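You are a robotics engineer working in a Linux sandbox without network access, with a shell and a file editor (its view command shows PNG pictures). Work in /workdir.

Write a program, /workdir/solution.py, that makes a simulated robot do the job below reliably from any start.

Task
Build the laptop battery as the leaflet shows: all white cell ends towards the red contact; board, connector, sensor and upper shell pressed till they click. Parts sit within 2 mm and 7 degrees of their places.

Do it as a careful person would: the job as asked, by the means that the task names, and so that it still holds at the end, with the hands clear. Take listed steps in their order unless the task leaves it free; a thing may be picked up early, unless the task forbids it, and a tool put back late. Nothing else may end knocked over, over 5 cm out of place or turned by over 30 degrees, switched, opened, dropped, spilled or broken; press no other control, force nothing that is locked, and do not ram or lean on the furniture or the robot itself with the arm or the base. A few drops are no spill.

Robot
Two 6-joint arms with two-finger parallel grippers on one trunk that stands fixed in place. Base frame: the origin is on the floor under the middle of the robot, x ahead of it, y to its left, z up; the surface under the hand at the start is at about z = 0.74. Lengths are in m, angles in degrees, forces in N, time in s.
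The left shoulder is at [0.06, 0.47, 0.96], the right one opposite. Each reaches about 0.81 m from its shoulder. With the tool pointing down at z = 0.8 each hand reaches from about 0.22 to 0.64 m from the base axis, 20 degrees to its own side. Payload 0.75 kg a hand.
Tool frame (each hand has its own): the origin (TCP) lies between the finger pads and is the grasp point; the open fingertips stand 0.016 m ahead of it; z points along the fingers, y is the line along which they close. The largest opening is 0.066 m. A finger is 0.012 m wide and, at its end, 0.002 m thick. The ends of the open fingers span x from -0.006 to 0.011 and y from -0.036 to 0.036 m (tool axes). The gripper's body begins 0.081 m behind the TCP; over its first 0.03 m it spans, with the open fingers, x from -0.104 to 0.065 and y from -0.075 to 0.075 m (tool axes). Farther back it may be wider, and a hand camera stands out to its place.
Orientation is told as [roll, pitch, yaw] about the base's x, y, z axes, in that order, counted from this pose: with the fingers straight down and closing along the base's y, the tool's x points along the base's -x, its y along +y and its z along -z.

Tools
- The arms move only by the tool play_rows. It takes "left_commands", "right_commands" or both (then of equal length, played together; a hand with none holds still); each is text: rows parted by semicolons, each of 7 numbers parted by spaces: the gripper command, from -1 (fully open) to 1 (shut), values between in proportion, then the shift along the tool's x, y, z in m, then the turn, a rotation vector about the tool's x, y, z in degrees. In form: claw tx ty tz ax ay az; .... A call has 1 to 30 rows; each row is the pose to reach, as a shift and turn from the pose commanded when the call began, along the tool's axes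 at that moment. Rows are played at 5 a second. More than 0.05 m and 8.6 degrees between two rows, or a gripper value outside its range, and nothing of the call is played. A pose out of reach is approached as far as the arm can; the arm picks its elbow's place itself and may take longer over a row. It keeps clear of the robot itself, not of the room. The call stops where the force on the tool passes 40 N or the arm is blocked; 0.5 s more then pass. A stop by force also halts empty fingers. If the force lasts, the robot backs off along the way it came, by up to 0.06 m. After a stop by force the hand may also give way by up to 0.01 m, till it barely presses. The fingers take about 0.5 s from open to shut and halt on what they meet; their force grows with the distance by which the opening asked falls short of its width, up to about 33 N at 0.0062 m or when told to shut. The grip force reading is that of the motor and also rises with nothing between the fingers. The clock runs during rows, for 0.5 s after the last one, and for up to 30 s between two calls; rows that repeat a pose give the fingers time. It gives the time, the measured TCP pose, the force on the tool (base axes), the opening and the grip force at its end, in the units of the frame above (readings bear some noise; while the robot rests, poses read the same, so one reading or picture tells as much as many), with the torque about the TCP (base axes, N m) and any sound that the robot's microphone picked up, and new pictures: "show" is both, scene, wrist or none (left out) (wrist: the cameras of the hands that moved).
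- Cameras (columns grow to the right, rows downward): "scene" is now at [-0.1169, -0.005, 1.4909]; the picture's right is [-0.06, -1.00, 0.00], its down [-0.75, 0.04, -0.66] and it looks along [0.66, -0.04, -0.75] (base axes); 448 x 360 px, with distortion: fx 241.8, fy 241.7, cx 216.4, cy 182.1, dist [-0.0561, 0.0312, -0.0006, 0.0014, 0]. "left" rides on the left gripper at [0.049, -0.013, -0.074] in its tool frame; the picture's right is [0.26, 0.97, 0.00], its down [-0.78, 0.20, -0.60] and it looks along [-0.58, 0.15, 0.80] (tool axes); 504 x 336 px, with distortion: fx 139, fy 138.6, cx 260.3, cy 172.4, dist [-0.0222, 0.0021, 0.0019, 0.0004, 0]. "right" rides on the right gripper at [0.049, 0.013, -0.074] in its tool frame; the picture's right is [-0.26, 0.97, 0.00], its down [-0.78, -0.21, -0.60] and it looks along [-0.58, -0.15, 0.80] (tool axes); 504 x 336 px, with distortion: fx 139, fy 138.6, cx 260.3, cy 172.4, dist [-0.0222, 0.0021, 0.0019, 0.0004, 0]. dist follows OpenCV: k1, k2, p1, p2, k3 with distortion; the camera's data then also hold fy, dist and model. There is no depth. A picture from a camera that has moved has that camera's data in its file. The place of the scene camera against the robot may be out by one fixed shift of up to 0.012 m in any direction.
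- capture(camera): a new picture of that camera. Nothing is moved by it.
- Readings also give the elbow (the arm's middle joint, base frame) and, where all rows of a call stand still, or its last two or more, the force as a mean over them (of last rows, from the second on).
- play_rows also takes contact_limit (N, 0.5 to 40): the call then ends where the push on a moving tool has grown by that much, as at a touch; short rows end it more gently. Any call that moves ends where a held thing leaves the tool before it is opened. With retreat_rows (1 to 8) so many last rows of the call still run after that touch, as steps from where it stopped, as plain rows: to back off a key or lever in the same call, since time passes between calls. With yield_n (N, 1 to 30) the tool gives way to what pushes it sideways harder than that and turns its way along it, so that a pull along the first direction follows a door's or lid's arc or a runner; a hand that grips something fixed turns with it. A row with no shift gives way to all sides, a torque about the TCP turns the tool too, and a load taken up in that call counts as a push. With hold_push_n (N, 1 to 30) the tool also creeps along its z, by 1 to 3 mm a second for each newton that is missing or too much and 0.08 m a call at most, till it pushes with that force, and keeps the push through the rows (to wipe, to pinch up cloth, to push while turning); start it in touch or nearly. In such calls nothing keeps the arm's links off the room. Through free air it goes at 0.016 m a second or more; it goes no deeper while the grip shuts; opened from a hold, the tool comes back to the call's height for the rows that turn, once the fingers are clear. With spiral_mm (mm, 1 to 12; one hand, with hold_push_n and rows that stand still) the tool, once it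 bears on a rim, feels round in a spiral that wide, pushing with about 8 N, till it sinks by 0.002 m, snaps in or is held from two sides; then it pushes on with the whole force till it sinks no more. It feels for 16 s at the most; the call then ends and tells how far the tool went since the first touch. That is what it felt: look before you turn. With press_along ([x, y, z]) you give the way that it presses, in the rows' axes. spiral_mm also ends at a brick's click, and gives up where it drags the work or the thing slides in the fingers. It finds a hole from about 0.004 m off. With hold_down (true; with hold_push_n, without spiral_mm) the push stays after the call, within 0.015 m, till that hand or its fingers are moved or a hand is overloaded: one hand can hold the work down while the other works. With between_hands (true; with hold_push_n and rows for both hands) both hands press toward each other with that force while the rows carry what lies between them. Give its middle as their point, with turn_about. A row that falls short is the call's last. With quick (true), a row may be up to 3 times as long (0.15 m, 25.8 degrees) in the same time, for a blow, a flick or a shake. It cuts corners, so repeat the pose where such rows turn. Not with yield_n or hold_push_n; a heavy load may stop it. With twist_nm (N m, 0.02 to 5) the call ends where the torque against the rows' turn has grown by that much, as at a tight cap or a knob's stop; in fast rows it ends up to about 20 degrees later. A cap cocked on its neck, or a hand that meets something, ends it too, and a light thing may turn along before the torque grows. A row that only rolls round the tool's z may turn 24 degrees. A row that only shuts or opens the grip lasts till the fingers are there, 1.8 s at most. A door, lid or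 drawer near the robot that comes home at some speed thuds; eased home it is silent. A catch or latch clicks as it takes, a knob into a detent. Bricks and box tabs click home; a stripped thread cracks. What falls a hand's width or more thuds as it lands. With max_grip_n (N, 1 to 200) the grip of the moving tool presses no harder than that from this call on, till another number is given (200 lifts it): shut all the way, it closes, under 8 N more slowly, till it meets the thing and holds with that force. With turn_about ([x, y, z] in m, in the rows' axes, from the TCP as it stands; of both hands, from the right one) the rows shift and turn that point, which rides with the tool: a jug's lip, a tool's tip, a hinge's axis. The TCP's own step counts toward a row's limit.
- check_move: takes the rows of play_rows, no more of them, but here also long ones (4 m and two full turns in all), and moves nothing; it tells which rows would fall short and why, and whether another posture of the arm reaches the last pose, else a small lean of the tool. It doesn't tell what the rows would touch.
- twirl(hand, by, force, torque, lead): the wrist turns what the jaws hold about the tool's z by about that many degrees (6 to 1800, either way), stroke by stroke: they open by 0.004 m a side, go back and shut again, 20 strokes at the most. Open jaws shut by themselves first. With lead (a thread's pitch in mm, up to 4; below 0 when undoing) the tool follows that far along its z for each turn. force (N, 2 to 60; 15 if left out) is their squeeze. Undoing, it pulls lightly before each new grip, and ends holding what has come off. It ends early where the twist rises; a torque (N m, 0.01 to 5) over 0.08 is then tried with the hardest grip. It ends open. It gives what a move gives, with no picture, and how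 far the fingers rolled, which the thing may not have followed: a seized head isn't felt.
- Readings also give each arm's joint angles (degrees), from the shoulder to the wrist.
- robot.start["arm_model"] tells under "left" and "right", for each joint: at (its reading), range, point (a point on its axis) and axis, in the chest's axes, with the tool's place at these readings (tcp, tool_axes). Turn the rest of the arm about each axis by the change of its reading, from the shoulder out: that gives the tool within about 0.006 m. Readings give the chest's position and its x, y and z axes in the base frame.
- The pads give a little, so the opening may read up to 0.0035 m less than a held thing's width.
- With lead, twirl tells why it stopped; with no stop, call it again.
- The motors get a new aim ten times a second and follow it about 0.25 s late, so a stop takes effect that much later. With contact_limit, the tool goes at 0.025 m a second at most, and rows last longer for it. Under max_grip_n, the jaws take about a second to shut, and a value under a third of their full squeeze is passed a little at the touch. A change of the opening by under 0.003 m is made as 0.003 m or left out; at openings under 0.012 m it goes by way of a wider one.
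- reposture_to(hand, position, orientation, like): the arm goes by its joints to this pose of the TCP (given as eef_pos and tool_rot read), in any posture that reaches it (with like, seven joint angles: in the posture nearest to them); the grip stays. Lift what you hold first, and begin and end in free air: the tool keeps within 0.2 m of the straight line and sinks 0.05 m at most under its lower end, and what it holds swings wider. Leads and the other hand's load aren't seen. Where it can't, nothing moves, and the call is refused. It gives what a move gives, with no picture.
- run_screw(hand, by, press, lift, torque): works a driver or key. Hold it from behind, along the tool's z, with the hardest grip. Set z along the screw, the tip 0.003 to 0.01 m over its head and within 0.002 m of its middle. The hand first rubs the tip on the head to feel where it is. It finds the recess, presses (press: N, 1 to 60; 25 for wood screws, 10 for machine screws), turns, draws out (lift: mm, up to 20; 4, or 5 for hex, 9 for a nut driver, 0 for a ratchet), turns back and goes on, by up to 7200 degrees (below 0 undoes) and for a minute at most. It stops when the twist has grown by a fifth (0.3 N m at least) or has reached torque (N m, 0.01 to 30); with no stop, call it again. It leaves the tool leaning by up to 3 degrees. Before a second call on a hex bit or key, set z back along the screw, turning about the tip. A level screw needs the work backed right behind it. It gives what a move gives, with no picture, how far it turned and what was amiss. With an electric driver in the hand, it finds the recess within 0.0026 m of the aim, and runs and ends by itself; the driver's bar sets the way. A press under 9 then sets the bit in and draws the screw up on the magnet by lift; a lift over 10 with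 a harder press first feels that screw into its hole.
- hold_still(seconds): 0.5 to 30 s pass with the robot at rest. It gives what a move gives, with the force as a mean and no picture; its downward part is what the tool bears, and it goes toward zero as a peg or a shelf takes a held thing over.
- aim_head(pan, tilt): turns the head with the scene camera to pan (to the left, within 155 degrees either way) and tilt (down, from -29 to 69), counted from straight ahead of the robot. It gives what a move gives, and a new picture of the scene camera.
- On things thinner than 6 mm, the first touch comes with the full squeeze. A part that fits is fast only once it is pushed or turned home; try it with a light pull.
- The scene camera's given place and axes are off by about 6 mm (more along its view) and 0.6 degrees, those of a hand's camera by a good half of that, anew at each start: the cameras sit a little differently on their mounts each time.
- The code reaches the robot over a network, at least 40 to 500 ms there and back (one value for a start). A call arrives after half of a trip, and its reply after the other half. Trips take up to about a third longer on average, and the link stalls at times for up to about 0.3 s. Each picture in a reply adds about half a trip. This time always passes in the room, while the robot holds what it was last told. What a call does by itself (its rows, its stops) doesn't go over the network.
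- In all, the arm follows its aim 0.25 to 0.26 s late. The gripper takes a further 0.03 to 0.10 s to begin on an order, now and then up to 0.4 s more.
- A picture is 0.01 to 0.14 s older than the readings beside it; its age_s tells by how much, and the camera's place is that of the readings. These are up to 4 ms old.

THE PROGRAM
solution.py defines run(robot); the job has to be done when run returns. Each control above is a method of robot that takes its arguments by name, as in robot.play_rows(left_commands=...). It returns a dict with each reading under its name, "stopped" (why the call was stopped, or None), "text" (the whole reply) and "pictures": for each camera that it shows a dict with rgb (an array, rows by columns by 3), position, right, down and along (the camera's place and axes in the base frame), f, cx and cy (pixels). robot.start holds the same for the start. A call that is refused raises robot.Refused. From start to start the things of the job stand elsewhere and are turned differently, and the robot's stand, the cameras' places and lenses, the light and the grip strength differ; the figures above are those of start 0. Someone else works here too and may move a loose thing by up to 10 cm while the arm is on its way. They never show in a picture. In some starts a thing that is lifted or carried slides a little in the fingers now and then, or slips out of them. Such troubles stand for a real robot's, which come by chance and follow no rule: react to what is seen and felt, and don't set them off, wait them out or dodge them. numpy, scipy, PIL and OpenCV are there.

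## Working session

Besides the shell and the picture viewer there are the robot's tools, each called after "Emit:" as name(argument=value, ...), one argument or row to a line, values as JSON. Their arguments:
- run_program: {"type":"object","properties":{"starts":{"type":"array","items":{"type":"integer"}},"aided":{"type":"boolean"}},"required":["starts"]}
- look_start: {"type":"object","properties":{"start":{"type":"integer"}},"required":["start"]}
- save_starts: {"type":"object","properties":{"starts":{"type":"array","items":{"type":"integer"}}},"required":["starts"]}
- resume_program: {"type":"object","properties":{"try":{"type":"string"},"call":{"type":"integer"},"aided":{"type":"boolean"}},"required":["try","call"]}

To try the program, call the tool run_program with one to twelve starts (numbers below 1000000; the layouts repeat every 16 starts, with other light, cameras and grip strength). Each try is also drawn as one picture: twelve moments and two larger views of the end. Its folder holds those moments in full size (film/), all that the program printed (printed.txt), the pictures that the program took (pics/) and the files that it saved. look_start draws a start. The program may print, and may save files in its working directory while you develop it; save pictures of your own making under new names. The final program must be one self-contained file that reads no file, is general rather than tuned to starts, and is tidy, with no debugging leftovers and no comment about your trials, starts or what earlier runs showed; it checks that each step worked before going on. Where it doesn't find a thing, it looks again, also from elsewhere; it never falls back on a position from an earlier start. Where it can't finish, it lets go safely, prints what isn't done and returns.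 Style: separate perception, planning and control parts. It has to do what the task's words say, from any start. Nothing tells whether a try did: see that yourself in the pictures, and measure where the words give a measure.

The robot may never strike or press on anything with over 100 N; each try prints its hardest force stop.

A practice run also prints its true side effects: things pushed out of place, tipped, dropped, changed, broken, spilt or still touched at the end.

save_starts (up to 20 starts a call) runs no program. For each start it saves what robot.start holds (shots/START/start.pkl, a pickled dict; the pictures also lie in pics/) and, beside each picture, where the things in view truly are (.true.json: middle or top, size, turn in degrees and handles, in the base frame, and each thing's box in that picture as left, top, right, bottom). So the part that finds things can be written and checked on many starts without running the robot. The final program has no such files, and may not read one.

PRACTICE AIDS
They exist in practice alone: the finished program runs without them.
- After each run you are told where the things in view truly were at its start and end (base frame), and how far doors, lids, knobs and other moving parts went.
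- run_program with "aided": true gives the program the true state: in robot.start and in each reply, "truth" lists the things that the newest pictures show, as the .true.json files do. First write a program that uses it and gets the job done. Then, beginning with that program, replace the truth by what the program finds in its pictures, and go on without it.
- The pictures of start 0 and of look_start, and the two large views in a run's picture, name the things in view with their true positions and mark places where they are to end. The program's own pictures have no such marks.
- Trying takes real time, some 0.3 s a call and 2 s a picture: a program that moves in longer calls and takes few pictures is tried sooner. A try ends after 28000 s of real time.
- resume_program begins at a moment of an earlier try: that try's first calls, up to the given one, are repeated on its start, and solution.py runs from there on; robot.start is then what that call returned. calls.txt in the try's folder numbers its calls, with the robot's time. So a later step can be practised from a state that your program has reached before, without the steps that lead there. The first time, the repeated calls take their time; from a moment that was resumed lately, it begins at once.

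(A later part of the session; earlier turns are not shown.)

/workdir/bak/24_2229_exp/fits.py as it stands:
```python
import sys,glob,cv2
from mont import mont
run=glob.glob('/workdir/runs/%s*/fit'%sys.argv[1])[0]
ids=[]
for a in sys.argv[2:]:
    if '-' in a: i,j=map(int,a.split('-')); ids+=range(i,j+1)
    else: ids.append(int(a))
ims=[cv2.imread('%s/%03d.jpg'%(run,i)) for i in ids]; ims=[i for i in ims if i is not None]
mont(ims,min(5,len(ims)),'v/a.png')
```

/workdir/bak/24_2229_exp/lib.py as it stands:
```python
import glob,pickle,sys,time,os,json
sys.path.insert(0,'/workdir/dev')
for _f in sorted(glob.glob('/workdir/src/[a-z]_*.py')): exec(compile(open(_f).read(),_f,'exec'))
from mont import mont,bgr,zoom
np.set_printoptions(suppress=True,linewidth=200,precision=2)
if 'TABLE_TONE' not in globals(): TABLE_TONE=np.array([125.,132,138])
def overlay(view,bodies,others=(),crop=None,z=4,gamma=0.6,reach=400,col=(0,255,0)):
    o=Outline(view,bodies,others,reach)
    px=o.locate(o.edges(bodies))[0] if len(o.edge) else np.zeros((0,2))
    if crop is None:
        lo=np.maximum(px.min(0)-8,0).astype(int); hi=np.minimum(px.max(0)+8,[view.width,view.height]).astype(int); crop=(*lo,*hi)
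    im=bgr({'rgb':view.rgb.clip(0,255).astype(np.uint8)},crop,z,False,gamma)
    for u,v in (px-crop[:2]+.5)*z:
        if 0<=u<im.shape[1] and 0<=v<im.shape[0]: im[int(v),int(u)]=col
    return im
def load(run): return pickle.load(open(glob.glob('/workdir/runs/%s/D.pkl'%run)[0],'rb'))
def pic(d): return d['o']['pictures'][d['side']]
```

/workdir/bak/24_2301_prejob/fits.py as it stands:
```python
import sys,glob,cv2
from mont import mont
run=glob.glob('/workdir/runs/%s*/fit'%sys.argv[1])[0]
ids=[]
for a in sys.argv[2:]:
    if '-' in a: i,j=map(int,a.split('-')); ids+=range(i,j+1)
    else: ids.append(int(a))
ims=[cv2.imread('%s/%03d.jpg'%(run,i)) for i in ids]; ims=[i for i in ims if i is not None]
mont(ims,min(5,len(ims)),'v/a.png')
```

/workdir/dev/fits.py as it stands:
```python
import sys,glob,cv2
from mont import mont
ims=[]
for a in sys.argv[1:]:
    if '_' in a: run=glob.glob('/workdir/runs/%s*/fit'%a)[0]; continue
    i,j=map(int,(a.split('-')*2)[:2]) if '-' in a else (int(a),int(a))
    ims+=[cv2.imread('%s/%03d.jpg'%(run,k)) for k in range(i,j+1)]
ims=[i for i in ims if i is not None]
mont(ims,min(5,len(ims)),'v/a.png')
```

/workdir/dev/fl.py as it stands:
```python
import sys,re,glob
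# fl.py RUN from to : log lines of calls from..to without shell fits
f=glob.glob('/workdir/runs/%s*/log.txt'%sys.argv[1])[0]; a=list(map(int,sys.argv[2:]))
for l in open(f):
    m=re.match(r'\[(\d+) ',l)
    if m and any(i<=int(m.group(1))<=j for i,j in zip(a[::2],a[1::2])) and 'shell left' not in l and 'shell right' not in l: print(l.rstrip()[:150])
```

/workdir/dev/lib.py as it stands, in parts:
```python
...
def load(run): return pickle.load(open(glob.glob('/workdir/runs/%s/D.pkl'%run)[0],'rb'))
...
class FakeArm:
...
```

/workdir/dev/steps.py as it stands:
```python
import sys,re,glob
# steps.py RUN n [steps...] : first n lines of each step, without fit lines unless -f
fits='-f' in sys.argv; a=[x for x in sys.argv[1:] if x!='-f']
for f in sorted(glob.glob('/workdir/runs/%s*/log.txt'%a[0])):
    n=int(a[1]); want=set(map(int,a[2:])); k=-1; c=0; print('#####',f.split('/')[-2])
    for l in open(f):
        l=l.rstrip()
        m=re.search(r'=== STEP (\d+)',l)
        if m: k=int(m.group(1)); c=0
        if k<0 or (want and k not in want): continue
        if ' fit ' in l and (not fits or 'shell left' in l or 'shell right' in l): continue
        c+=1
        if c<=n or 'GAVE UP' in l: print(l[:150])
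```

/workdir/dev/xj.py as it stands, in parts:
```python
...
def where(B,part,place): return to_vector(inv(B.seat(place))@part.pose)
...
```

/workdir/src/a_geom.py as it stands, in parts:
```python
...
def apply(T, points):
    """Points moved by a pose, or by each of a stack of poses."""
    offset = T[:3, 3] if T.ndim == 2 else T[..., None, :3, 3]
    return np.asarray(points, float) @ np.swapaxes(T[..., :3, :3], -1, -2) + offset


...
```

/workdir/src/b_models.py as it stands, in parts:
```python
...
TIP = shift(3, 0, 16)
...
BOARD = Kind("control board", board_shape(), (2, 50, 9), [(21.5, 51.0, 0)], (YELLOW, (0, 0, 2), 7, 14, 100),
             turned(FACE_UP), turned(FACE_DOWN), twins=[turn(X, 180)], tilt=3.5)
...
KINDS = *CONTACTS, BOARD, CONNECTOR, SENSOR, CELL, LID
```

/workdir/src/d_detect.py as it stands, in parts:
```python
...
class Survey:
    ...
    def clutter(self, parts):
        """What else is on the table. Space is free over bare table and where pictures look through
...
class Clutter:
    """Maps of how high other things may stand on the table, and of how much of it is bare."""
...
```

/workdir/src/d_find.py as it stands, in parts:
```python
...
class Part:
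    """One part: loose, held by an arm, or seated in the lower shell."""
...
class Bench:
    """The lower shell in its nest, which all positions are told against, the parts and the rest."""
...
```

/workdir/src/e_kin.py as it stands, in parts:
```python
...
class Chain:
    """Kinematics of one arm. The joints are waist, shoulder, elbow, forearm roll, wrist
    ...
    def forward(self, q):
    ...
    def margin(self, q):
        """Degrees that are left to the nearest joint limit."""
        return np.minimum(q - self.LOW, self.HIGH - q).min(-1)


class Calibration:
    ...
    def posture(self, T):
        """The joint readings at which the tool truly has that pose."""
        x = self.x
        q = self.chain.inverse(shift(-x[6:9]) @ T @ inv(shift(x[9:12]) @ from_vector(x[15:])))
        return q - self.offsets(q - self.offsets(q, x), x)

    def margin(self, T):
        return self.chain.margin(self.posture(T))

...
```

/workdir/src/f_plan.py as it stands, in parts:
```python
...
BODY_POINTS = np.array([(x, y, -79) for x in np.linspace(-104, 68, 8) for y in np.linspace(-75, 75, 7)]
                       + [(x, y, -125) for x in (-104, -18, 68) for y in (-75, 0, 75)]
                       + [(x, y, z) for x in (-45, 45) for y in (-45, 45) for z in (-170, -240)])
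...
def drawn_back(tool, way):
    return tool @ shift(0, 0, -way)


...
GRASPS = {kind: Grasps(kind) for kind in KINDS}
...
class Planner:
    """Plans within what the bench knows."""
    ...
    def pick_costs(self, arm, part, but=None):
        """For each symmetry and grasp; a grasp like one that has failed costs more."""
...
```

```bash
cd /workdir && grep -h "connector agr" runs/013_start28/log.txt | head -24 | cut -c1-140; echo; grep -h "connector agr" runs/013_start29/log.txt | sed -n '9,22p' | cut -c1-140; python3 dev/steps.py 013_start28 24 4 5 6 | cut -c1-110
```

```text
[1503 3066]  fit 456 lying connector agr 0.01 len 129 [3.7 -0.6 0.2 -0.0 1.0 -1.7] share -8.26 [-3.7 0.0]
[1527 3140]  fit 457 lying connector agr 0.42 len 153 [0.0 0.5 -0.4 -6.1 1.7 -1.8] share 0.75 [-0.0 0.0]
[1528 3142]  fit 458 lying connector agr 0.45 len 156 [-0.3 -0.0 0.6 -2.1 0.1 -0.2] share 0.84 [-0.0 0.0]
[1529 3144]  fit 459 lying connector agr 0.44 len 162 [-0.2 -0.2 0.6 -1.3 0.6 -0.5] share 0.79 [-0.1 0.0]
[1530 3146]  fit 460 lying connector agr 0.45 len 190 [0.0 0.3 0.1 -0.8 -0.9 0.0] share 0.82 [0.0 -0.1]
[1531 3148]  fit 461 lying connector agr 0.43 len 380 [0.1 0.0 0.1 -0.2 -0.4 -0.0] share 0.77 [-1.9 0.0]
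[1532 3151]  fit 462 lying connector agr 0.46 len 200 [-0.1 -0.2 -0.6 -0.6 0.5 -0.1] share 0.84 [0.0 -5.9]
[1533 3153]  fit 463 lying connector agr 0.43 len 438 [-0.0 0.1 0.2 0.3 -0.3 0.0] share 0.81 [0.0 -5.7]
[1539 3162]  fit 464 held connector agr 0.39 len 246 [-0.1 0.0 -0.6 0.2 -2.1 0.1] share 0.58 [0.0 -5.0]
[1540 3167]  fit 465 held connector agr 0.43 len 246 [-0.0 -0.1 0.2 0.4 0.5 0.2] share 0.86 [0.0 -0.9]
[1543 3176]  fit 466 offered connector agr 0.38 len 406 [-0.6 -1.4 -1.3 -0.2 1.3 -0.1] share 0.73 [-0.8 0.0]
[1547 3188]  fit 467 held connector agr 0.41 len 221 [0.1 -0.0 -0.2 0.8 1.5 0.2] share 0.89 [0.0 -1.0]
[1550 3197]  fit 468 offered connector agr 0.54 len 429 [-0.9 -2.5 -0.0 -1.6 -0.3 0.2] share 0.88 [0.0 -4.7]
[1551 3199]  fit 469 offered connector agr 0.52 len 846 [0.1 1.1 0.9 -0.4 -0.1 0.3] share 0.84 [0.0 -9.6]
[1563 3218]  fit 470 held connector agr 0.42 len 143 [0.4 0.3 -0.7 -0.3 0.7 -0.0] share 0.73 [0.0 -27.4]
[1565 3227]  fit 471 held connector agr 0.33 len 144 [-0.5 0.1 -0.5 -0.2 1.4 -0.3] share 0.58 [0.0]
[1567 3234]  fit 472 offered connector agr 0.47 len 657 [2.4 2.0 -0.4 0.3 0.2 0.1] share 0.58 [0.0]
[1568 3235]  fit 473 offered connector agr 0.47 len 1520 [0.1 -3.4 5.2 3.9 0.8 -0.5] share 0.48 [0.0]
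[1579 3253]  fit 474 held connector agr 0.22 len 127 [-2.5 0.2 1.3 1.0 -5.5 0.3] share 0.42 [0.0]
[1581 3260]  fit 476 held connector agr 0.13 len 125 [0.0 0.0 0.4 0.4 -1.3 -0.2] share 0.07 [0.0]
[1582 3262]  fit 478 held connector agr 0.16 len 126 [0.0 0.0 0.2 -0.1 0.1 -0.1] share -0.11 [0.0]
[1593 3278]  fit 480 held connector agr 0.17 len 93 [0.1 0.0 0.2 -0.2 0.3 0.1] share -0.08 [0.0]
[1597 3285]  fit 482 lying connector agr 0.37 len 114 [-0.6 0.1 -0.4 -1.0 -0.3 -0.3] share 0.46 [0.0]
[1598 3291]  fit 483 lying connector agr 0.31 len 103 [0.2 0.1 0.3 -0.1 0.4 0.6] share 0.61 [0.0]

[664 1796]  fit 113 lying connector agr 0.51 len 171 [5.7 1.2 0.1 0.1 -0.5 -0.1] share 0.70 [0.0]
[665 1798]  fit 114 lying connector agr 0.47 len 368 [-0.0 -0.0 0.1 -0.1 -0.5 0.1] share 0.43 [0.0]
[674 1812]  fit 115 held connector agr 0.24 len 194 [-10.9 0.2 -2.2 -2.2 6.4 0.7] share 0.29 [0.0]
[675 1817]  fit 116 held connector agr 0.40 len 185 [-1.7 -0.0 3.0 0.9 -2.1 0.7] share 0.75 [0.0]
[677 1824]  fit 117 offered connector agr 0.60 len 171 [-0.6 0.7 -1.1 -1.3 -1.0 -0.2] share 0.79 [0.0]
[678 1826]  fit 118 offered connector agr 0.61 len 379 [-0.4 0.3 0.6 -0.2 -0.3 -0.7] share 0.76 [0.0]
[687 1842]  fit 119 held connector agr 0.35 len 137 [-1.2 -0.0 2.1 0.5 0.1 0.2] share 0.71 [0.0]
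[688 1846]  fit 120 held connector agr 0.27 len 135 [-0.2 0.0 0.5 -0.6 0.7 -0.4] share 0.71 [0.0]
[690 1853]  fit 121 offered connector agr 0.42 len 624 [0.4 6.2 2.9 -2.0 1.2 0.1] share 0.13 [0.0]
[695 1865]  fit 122 held connector agr 0.29 len 136 [0.3 0.0 -0.0 -0.1 -0.7 -0.1] share 0.67 [0.0]
[697 1872]  fit 123 offered connector agr 0.40 len 658 [-1.1 6.6 1.5 -3.1 1.4 0.1] share 0.15 [0.0]
[702 1884]  fit 124 held connector agr 0.26 len 136 [-0.5 0.0 0.3 0.1 -0.6 0.0] share 0.66 [0.0]
[704 1890]  fit 125 offered connector agr 0.45 len 597 [-1.4 7.7 1.6 -3.4 1.6 0.2] share 0.14 [0.0]
[709 1902]  fit 126 held connector agr 0.27 len 138 [-0.1 0.0 0.3 0.0 2.1 -0.3] share 0.56 [0.0]
##### 013_start28
[1406 2819] === STEP 4 control board cpu 402
[1406 2819] plan control board 4.8 (right,False) (left,True) [375.7 -50.8 744.0]
[1414 2835] at the grasp right [0.3 -0.5 -0.8]
[1415 2837] gap 17.3 of 18.0
[1416 2839] plan control board 4.1 (right,False) (left,True) [373.5 -50.4 768.6]
[1426 2860] at the grasp left [0.1 -0.3 0.3]
[1427 2862] gap 4.0 of 4.0
[1431 2870] plan control board 5.0 (left,False) (left,False) [386.7 -33.1 845.4]
[1438 2886] TROUBLE the control board is not where it was seen
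[1460 2943] found plus contact (0.31,528,345) (0.26,532,332) (0.12,608,388) (0.09,258,-322) (0.08,585,385) (-0
[1460 2943] found control board (0.21,614,538) (0.08,464,-520) (-0.04,435,-492) (-0.17,428,-538) (-0.19,488,-5
[1460 2943] plan control board 12.3 (left,False) (right,True) [613.5 538.3 744.0]
[1461 2955] TROUBLE the control board is not where it was seen
[1476 2988] found control board (0.03,464,-520) (-0.03,435,-492) (-0.17,486,-503) (-0.2,428,-538) (-0.23,488,-
[1489 3023] found control board (-0.02,435,-488) (-0.11,428,-538) (-0.12,464,-520) (-0.23,488,-503) (-0.25,488
[1502 3057] found control board (-0.02,435,-488) (-0.03,464,-520) (-0.17,486,-503) (-0.18,428,-538) (-0.26,488
[1502 3057] GAVE UP control board
[1502 3057] === STEP 5 connector cpu 431
[1502 3057] plan connector 6.3 (right,False) (left,True) (right,True) [355.0 -205.0 745.0]
[1503 3066] TROUBLE the connector is not where it was seen
[1526 3129] found control board (0.03,435,-488) (0.01,464,-517) (-0.06,611,538) (-0.19,488,-503) (-0.25,428,-5
[1526 3129] found connector (0.62,368,-160) (0.26,532,410) (0.11,612,428) (0.04,658,430) (-0.08,555,398) (-0.3
[1526 3129] plan connector 5.9 (right,False) (left,True) (right,True) [367.5 -160.0 745.0]
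[1527 3140] plan connector 6.0 (right,False) (left,True) (right,True) [367.5 -159.5 744.6]
[1528 3142] plan connector 6.0 (right,False) (left,True) (right,True) [367.3 -159.5 745.2]
[1529 3144] plan connector 6.0 (right,False) (left,True) (right,True) [367.1 -159.7 745.8]
[1531 3148] plan connector 6.0 (right,False) (left,True) (right,True) [367.2 -159.4 746.0]
[1537 3158] at the grasp right [-1.0 0.5 -0.3]
[1538 3160] gap 22.9 of 24.0
[1539 3162] plan connector 5.5 (right,False) (left,True) (right,True) [366.8 -156.7 772.1]
[1544 3178] plan connector 5.7 (right,False) (left,True) (right,True) [345.9 45.8 848.3]
[1558 3207] at the grasp left [1.3 -0.1 0.2]
[1559 3209] gap 5.3 of 6.0
[1563 3218] plan connector 3.4 (left,False) (right,True) [351.8 37.8 834.2]
[1574 3243] at the grasp right [0.5 0.8 0.0]
[1575 3244] gap 5.3 of 6.0
[1579 3253] plan connector 1.1 (right,False) [395.4 1.4 833.6]
[1586 3267] hover toe 13.9 heel 19.8 back 3.5 across 0.5
[1587 3269] dip toe -0.9 heel 4.8 back 1.4 across -2.2 wanted 1.7
[1588 3271] slide toe 1.2 heel 6.5 back -8.8 across 3.6
[1589 3272] slide toe 3.2 heel 8.5 back -11.6 across 5.9
[1805 3602] GAVE UP connector
[1807 3608] === STEP 6 heat sensor cpu 477
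[1807 3608] plan heat sensor 8.6 (right,False) (left,True) (right,True) [607.5 -225.0 745.0]
[1809 3614] plan heat sensor 9.8 (right,False) (left,True) (right,True) [609.4 -230.1 746.2]
[1816 3628] at the grasp right [0.1 -0.0 -0.1]
[1817 3630] gap 17.3 of 18.0
[1818 3631] plan heat sensor 6.5 (right,False) (left,True) (right,True) [609.3 -231.0 770.4]
[1826 3650] at the grasp left [-0.3 0.7 -0.1]
[1827 3652] gap 5.6 of 6.0
[1832 3662] plan heat sensor 3.8 (left,False) (right,True) [351.2 21.2 873.6]
[1840 3678] at the grasp right [-0.4 1.2 0.5]
[1841 3684] gap 10.2 of 6.0
[1841 3684] TROUBLE the fingers have not got the heat sensor
[1844 3690] plan heat sensor 3.8 (left,False) (right,True) [374.9 10.7 852.2]
[1851 3705] at the grasp right [-0.8 0.5 0.4]
[1852 3707] gap 5.3 of 6.0
[1857 3717] plan heat sensor 0.8 (right,False) [377.9 6.4 842.1]
[1863 3726] hover toe 11.6 heel 14.9 back 2.2 across -0.1
[1864 3728] dip toe 5.2 heel 8.5 back 2.2 across -0.1 wanted 4.3
[1865 3729] slide toe 6.6 heel 9.9 back -5.6 across 2.8
[1866 3730] slide toe 5.4 heel 8.4 back -10.6 across 5.8
[1867 3732] slide toe 4.7 heel 7.5 back -16.5 across 9.6
[1868 3733] heel toe 4.5 heel 6.0 back -16.7 across 10.7
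[1869 3735] level toe 4.5 heel 4.5 back -8.0 across 9.0
[1870 3736] down toe 4.4 heel 4.6 back -7.3 across 9.1
[2117 4164] GAVE UP heat sensor
```

```bash
cd /workdir && python3 dev/fl.py 013_start28 1406 1438 1818 1864 | grep fit | cut -c1-130; dev/py dev/fits.py 013_start28 448-454 462 465 467 469 470 471 473 474 476 480 482 483 013_start29 115 119 121 123
```

```text
[1407 2826]  fit 446 lying control board agr 0.39 len 773 [-2.0 -0.5 -1.6 0.5 0.0 -3.1] share 0.72 [0.0 -538.3]
[1408 2828]  fit 447 lying control board agr 0.35 len 1743 [0.2 -0.1 0.0 0.1 -0.4 -0.0] share 0.70 [0.0]
[1416 2839]  fit 448 held control board agr 0.32 len 1051 [-0.3 0.3 -0.2 0.3 -0.2 0.2] share 0.64 [0.0]
[1417 2843]  fit 449 held control board agr 0.42 len 914 [0.1 -0.2 -0.3 3.1 -0.2 0.5] share 0.80 [0.0]
[1420 2852]  fit 450 offered control board agr 0.29 len 824 [-1.2 -0.2 1.2 1.5 -0.8 1.3] share 0.34 [0.0]
[1421 2854]  fit 451 offered control board agr 0.28 len 1792 [-0.5 -0.2 -0.2 0.5 -0.0 0.3] share 0.26 [0.0]
[1431 2870]  fit 452 held control board agr 0.25 len 580 [-0.3 0.4 -0.5 0.5 1.8 1.6] share 0.08 [0.0]
[1432 2876]  fit 453 held control board agr 0.23 len 577 [1.2 0.1 1.1 -0.4 -2.6 0.6] share -0.23 [0.0]
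[1438 2886]  fit 454 lying control board agr 0.28 len 610 [0.4 -0.5 -1.1 0.1 -0.7 0.2] share 0.13 [0.0]
[1818 3631]  fit 550 held heat sensor agr 0.41 len 139 [-1.3 0.3 1.3 -0.5 0.6 0.6] share 0.81 [0.0]
[1819 3636]  fit 551 held heat sensor agr 0.27 len 140 [0.0 0.0 0.2 0.8 -0.2 0.4] share 0.27 [0.0]
[1822 3644]  fit 552 offered heat sensor agr 0.49 len 362 [-1.5 -2.1 -0.1 0.3 -0.5 0.6] share 0.89 [0.0]
[1823 3646]  fit 553 offered heat sensor agr 0.47 len 775 [-0.1 1.2 0.4 -0.1 0.1 0.5] share 0.89 [0.0]
[1832 3662]  fit 554 held heat sensor agr 0.51 len 105 [0.4 0.1 -0.6 0.5 1.5 -0.1] share 0.74 [0.0]
[1833 3666]  fit 555 held heat sensor agr 0.54 len 106 [0.2 -0.1 -0.7 -0.2 1.6 -0.5] share 0.81 [0.0]
[1835 3671]  fit 556 offered heat sensor agr 0.58 len 614 [1.5 -0.8 -2.1 1.1 -0.5 0.0] share 0.85 [0.0]
[1836 3673]  fit 557 offered heat sensor agr 0.59 len 1376 [0.2 -0.5 0.6 0.4 -0.2 0.0] share 0.86 [0.0]
[1846 3695]  fit 558 held heat sensor agr 0.51 len 104 [0.2 -0.0 -0.5 -0.4 3.3 -0.3] share 0.79 [0.0]
[1848 3701]  fit 559 offered heat sensor agr 0.57 len 607 [0.9 -1.0 -2.0 1.0 -0.6 -0.3] share 0.86 [0.0]
[1849 3702]  fit 560 offered heat sensor agr 0.58 len 1361 [0.4 -1.1 2.1 1.1 -0.0 -0.1] share 0.87 [0.0]
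[1857 3717]  fit 561 held heat sensor agr 0.50 len 104 [-0.2 0.1 -0.2 -0.1 1.3 0.7] share 0.76 [0.0]
[1858 3719]  fit 563 held heat sensor agr 0.52 len 104 [0.1 -0.0 -0.3 0.2 0.2 -0.1] share 0.75 [0.0]
[1859 3721]  fit 565 held heat sensor agr 0.49 len 105 [0.1 0.0 0.1 -0.1 -0.1 0.0] share 0.71 [0.0]
```

View /workdir/v/a.png

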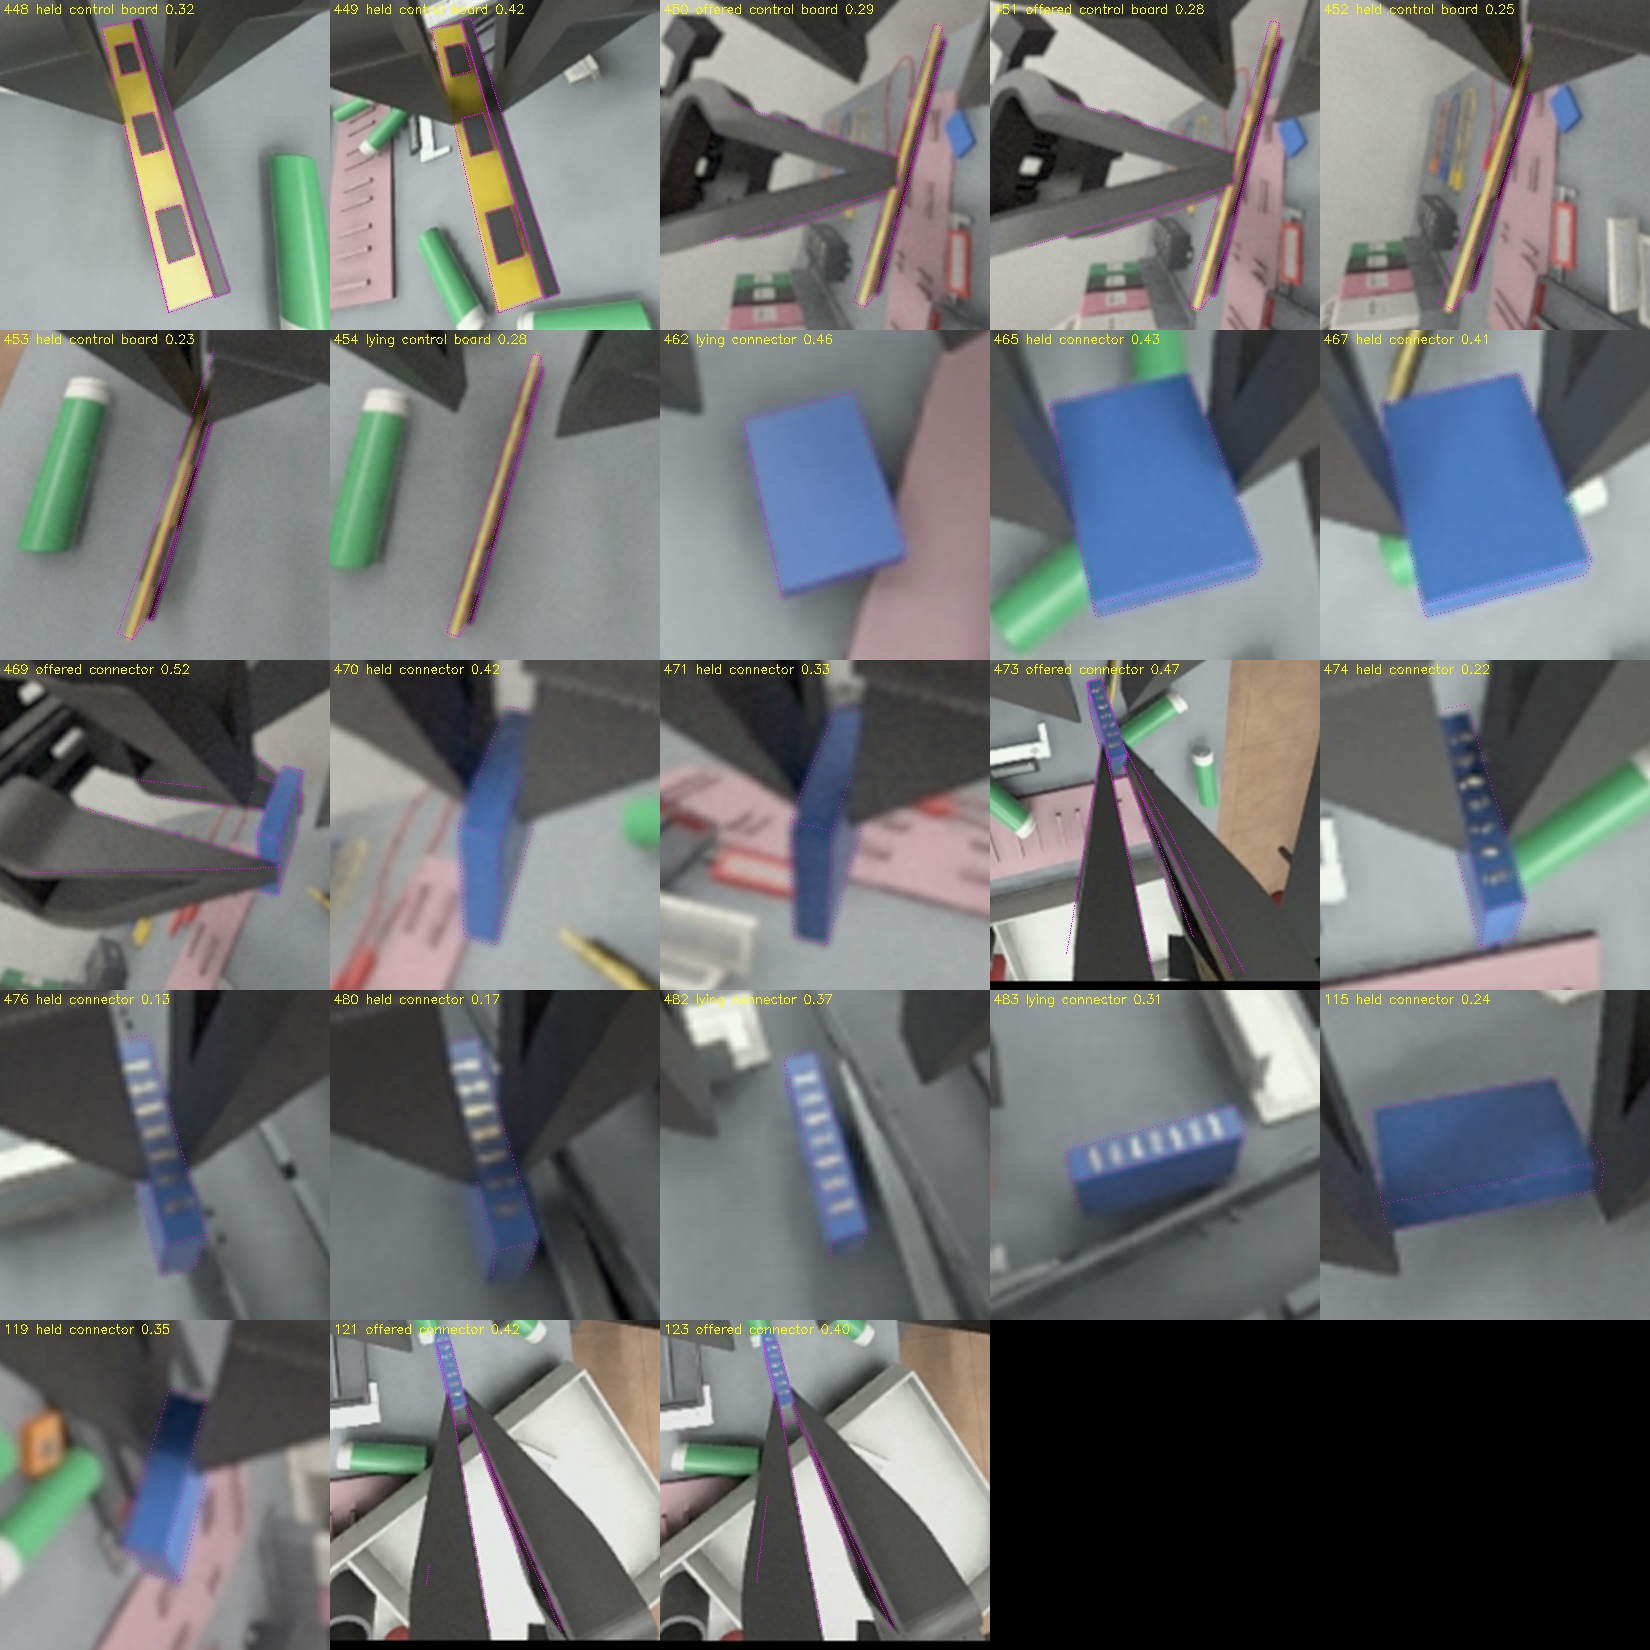

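```bash
cd /workdir && cat >> dev/lib.py <<'E'
def load_state(run,k):
    S=pickle.load(open(glob.glob('/workdir/runs/%s*/st/%d.pkl'%(run,k))[0],'rb')); B=Bench(); B.shell,B.play=S['shell'],S['play']
    B.clutter=Clutter.__new__(Clutter); B.clutter.__dict__.update(S['clutter'])
    for d in S['parts']:
        p=Part(KINDS[d['kind']],d['lying']); p.__dict__.update(d,kind=p.kind); p.place=None if d['place'] is None else p.kind.places[d['place']]; B.parts.append(p)
    arms=[FakeArm('left'),FakeArm('right')]
    for a,d in zip(arms,S['arms']): a.calibration.x,a.calibration.P,a.calibration.q=d['cal']
    return B,arms,Planner(B,arms)
E
cat > dev/t.py <<'E'
from lib import *
B,arms,P=load_state('013_start33',4)
p=[p for p in B.parts if p.kind is BOARD][0]; G=GRASPS[BOARD]
print(B.shell[:3,3],p.lying.round(2))
for a in arms:
    print(a.side,a.calibration.x[:9])
    tools=p.lying@G.spun[0]; ok=tools[:,2,2]<-.66
    m=a.calibration.margin(tools); m2=a.calibration.margin(drawn_back(tools,35)); c=P.pick_costs(a,p)[0]
    for k in np.argsort(-np.where(ok,np.minimum(m,m2+1),-99))[:5]:
        T=tools[k]; print(k,(T@TIP)[:3,3].round(),T[:3,2].round(2),a.calibration.posture(T).round(),m[k].round(1),m2[k].round(1),c[k],apply(T,BODY_POINTS)[:,2].min().round())
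E
dev/py dev/t.py
```

```text
[450.  64. 740.] [[  -0.      0.87   -0.5   593.5 ]
 [  -0.     -0.5    -0.87 -118.27]
 [  -1.      0.      0.    744.  ]
 [   0.      0.      0.      1.  ]]
left [ 0.64  0.01 -0.04 -2.24 -1.51  2.26 -2.82  5.39  1.12]
520 [ 632. -141.  742.] [-0. -0. -1.] [-48.  79.  11.   2.  91. -19.] -12.7 -12.7 inf 837.0
521 [ 632. -141.  742.] [-0. -0. -1.] [-48.  79.  11.   2.  91. 161.] -12.7 -12.7 inf 837.0
518 [ 623. -135.  742.] [-0. -0. -1.] [-48.  79.  11.   2.  91. -19.] -12.7 -12.7 inf 837.0
519 [ 623. -135.  742.] [-0. -0. -1.] [-48.  79.  11.   2.  91. 160.] -12.7 -12.7 inf 837.0
516 [ 613. -130.  742.] [-0. -0. -1.] [-48.  79.  11.   2.  91. -20.] -12.7 -12.7 inf 837.0
right [ 0.35  0.01 -0.19 -0.44 -2.24  1.94 -5.6   3.15 -0.75]
559 [555. -96. 744.] [ 0.43 -0.25 -0.87] [ 46.  68.  39. -31.  71. -95.] 0.7 5.3 inf 773.0
577 [555. -96. 745.] [ 0.56 -0.32 -0.77] [ 49.  68.  43. -43.  70. -86.] 0.4 4.8 inf 749.0
576 [555. -96. 745.] [ 0.56 -0.32 -0.77] [ 49.  68.  42. -42.  70.  93.] 0.2 4.6 inf 776.0
558 [555. -96. 744.] [ 0.43 -0.25 -0.87] [ 46.  68.  38. -31.  72.  84.] 0.1 4.8 inf 794.0
579 [ 564. -101.  745.] [ 0.56 -0.32 -0.77] [ 48.  69.  41. -43.  69. -87.] -0.4 4.2 inf 749.0
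```

```bash
cd /workdir && cat > dev/t.py <<'E'
from lib import *
S=pickle.load(open('shots/1/start.pkl','rb')); print(S['arm_model']['left']['range'])
for d in sorted(glob.glob('runs/013*')):
    C=pickle.load(open(d+'/calls.pkl','rb'))
    cmd=np.array([c[1] for c in C]); q=np.array([c[2] for c in C]); fr=np.array([c[4] for c in C])
    print(q.max(0),q.min(0))
    for k in np.argsort(-cmd[:,1]*fr)[:4]: print('  sh',cmd[k],q[k]-cmd[k])
    for k in np.argsort(cmd[:,2]+100*~fr)[:2]: print('  el',cmd[k],q[k]-cmd[k])
    f=np.array([np.linalg.norm(c[6][:3]) for c in C]); print('free force pct',np.percentile(f[fr],[50,90,99]))
E
dev/py dev/t.py; grep -n "HIGH\|68\.5\|70\b" dev/arm*.py dev/kin0.py dev/base.py | head
```

```text
[[-175.0, 175.0], [-104.0, 70.0], [0.0, 0.0], [2.0, 178.0], [-175.0, 175.0], [-105.0, 126.0], [-175.0, 175.0]]
[ 73.02  65.69 152.98  94.71 114.21 175.38] [ -78.62  -36.05   11.22 -134.5    14.48 -165.59]
  sh [ -45.34   64.5    38.4    -8.72   72.82 -118.19] [-0.17  0.53  0.51  0.09 -0.36  0.29]
  sh [ -45.34   64.5    38.4    -8.72   72.82 -118.19] [-0.15  0.6   0.44  0.04 -0.28  0.33]
  sh [ -45.34   64.5    38.4    -8.72   72.82 -118.19] [-0.19  0.46 -0.33  0.09 -0.23  0.44]
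  sh [ -45.49   63.11   38.02   -8.4    73.68 -118.42] [ 0.19  1.02  0.32 -0.1  -0.08  0.28]
  el [-42.83  62.18  27.4   -2.48  69.66 -96.96] [-0.15  1.14 -0.37  0.41  0.53  0.22]
  el [-36.81  42.99  29.26   1.22 102.57 101.49] [ -7.31 -31.63  50.65  -1.41 -13.95  73.89]
free force pct [10.62 18.89 24.11]
[ 82.92  66.84 152.87 129.87  93.47 166.05] [ -78.69  -23.63   27.45 -134.27   14.33 -161.06]
  sh [ 48.32  66.56  28.02 -12.17  93.07 141.19] [-0.14 -0.3   2.32  0.16 -0.81  0.16]
  sh [-43.98  65.06  46.81  37.24  38.58 -70.54] [-0.05  0.51  0.06 -0.31 -0.03  0.27]
  sh [-43.98  65.06  46.81  37.24  38.58 -70.54] [-0.09  0.52 -0.12 -0.47  0.08  0.5 ]
  sh [-44.01  64.98  46.82  37.17  38.06 -70.4 ] [-0.05  0.53 -0.   -0.42  0.49  0.43]
  el [-60.72  63.86  27.51  13.58  59.39   5.69] [-1.72  0.97 -0.06 -0.53  0.46  1.18]
  el [ 48.32  66.56  28.02 -12.17  93.07 141.19] [-0.14 -0.3   2.32  0.16 -0.81  0.16]
free force pct [11.03 19.22 25.17]
[ 80.39  71.43 141.27 143.97 111.84 168.73] [ -73.74  -18.73   20.51 -123.16   14.48 -167.59]
  sh [ -49.62   70.5    21.     11.67  101.03 -141.33] [-0.04 -1.41  4.59 -0.49 -2.08 -0.54]
  sh [ -49.29   70.5    21.     11.88  101.42 -141.17] [-0.16 -1.47  4.7  -0.53 -2.15 -0.38]
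  sh [ -49.79   70.5    21.     11.5    99.16 -141.76] [ 0.08  0.17  1.85  0.07 -0.74 -0.17]
  sh [ -49.57   70.5    21.     11.93  101.65 -141.15] [ 0.13 -1.26  4.25 -0.16 -1.96 -0.27]
  el [ -49.62   70.5    21.     11.67  101.03 -141.33] [-0.04 -1.41  4.59 -0.49 -2.08 -0.54]
  el [ -49.29   70.5    21.     11.88  101.42 -141.17] [-0.16 -1.47  4.7  -0.53 -2.15 -0.38]
free force pct [11.39 18.76 24.09]
dev/arm1.py:7:    i,st,y0,k=a; d=load('008_start%d'%st)[k]; ch=Chain([60,470 if d['side']=='left' else -470,960])
dev/arm2.py:4:    i,x0=a; r=dict(R[i]); d=load('008_start%d'%r['st'])[r['k']]; v=View(pic(d),.6); v.pose=r['M']; ch=Chain([60,470 if d['side']=='left' else -470,960])
dev/arm3.py:18:    G=[r for r in R if (r['st'],r['side'])==key]; ch=Chain([60,470 if key[1]=='left' else -470,960])
```

```bash
cd /workdir && python3 dev/fl.py 013_start28 1105 1120 | cut -c1-130; cat > dev/t.py <<'E'
from lib import *
C=pickle.load(open('runs/013_start28/calls.pkl','rb'))
for c in C:
    if 2165<c[5]<2190:
        ch=Chain([60,470*(1 if c[0]=='left' else -1),960]); print('%.0f'%c[5],c[0],c[1].round(),c[2].round(),(ch.forward(c[2])@TIP)[:3,3].round())
E
dev/py dev/t.py; grep -o '"white tray[^}]*' shots/12/pics/*scene.true.json | head -2
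```

```text
[1105 2151]  fit 400 lying bridge contact agr 0.33 len 505 [-0.3 -0.1 -0.3 -0.9 -0.2 0.1] share 0.22 [0.0]
[1105 2151] TROUBLE the bridge contact is not where it was seen
[1107 2154] plan bridge contact 11.0 (left,False) (right,True) [270.0 570.0 744.0]
[1110 2163]  fit 401 lying bridge contact agr 0.13 len 279 [-5.5 9.5 2.9 2.8 -1.8 -16.5] share -0.21 [0.0]
[1110 2163] TROUBLE the bridge contact is not where it was seen
[1117 2183] STOPPED stopped in row 4 (left hand): the force on the tool passed its limit at 40 N (the readings are from after the 
[1117 2183] TROUBLE the left arm was stopped
2167 left [ 27.  -7. 142.   3.  46.  13.] [ 27.  -6. 143.   3.  45.  14.] [254. 578. 829.]
2171 left [  3. -12. 147.   9.  48.  87.] [  3. -12. 147.   9.  48.  88.] [253. 508. 838.]
2176 left [-12.   4. 129.  22.  63. -10.] [-12.   4. 129.  22.  62. -10.] [318. 491. 853.]
2177 left [-12.   4. 129.  22.  63. -10.] [-12.   4. 129.  22.  62. -10.] [318. 491. 853.]
2181 left [-40. -36. 143.  26.  95.  86.] [-40. -36. 144.  25.  94.  86.] [185. 490. 968.]
2183 left [-40. -11. 159.  32.  57.  68.] [-39. -23. 152.  29.  74.  77.] [203. 486. 893.]
2185 left [-39. -23. 151.  29.  75.  77.] [-39. -23. 152.  29.  75.  77.] [204. 486. 894.]
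2187 left [-45. -26. 144.  26.  85.  77.] [-44. -26. 145.  26.  84.  77.] [205. 463. 930.]
```

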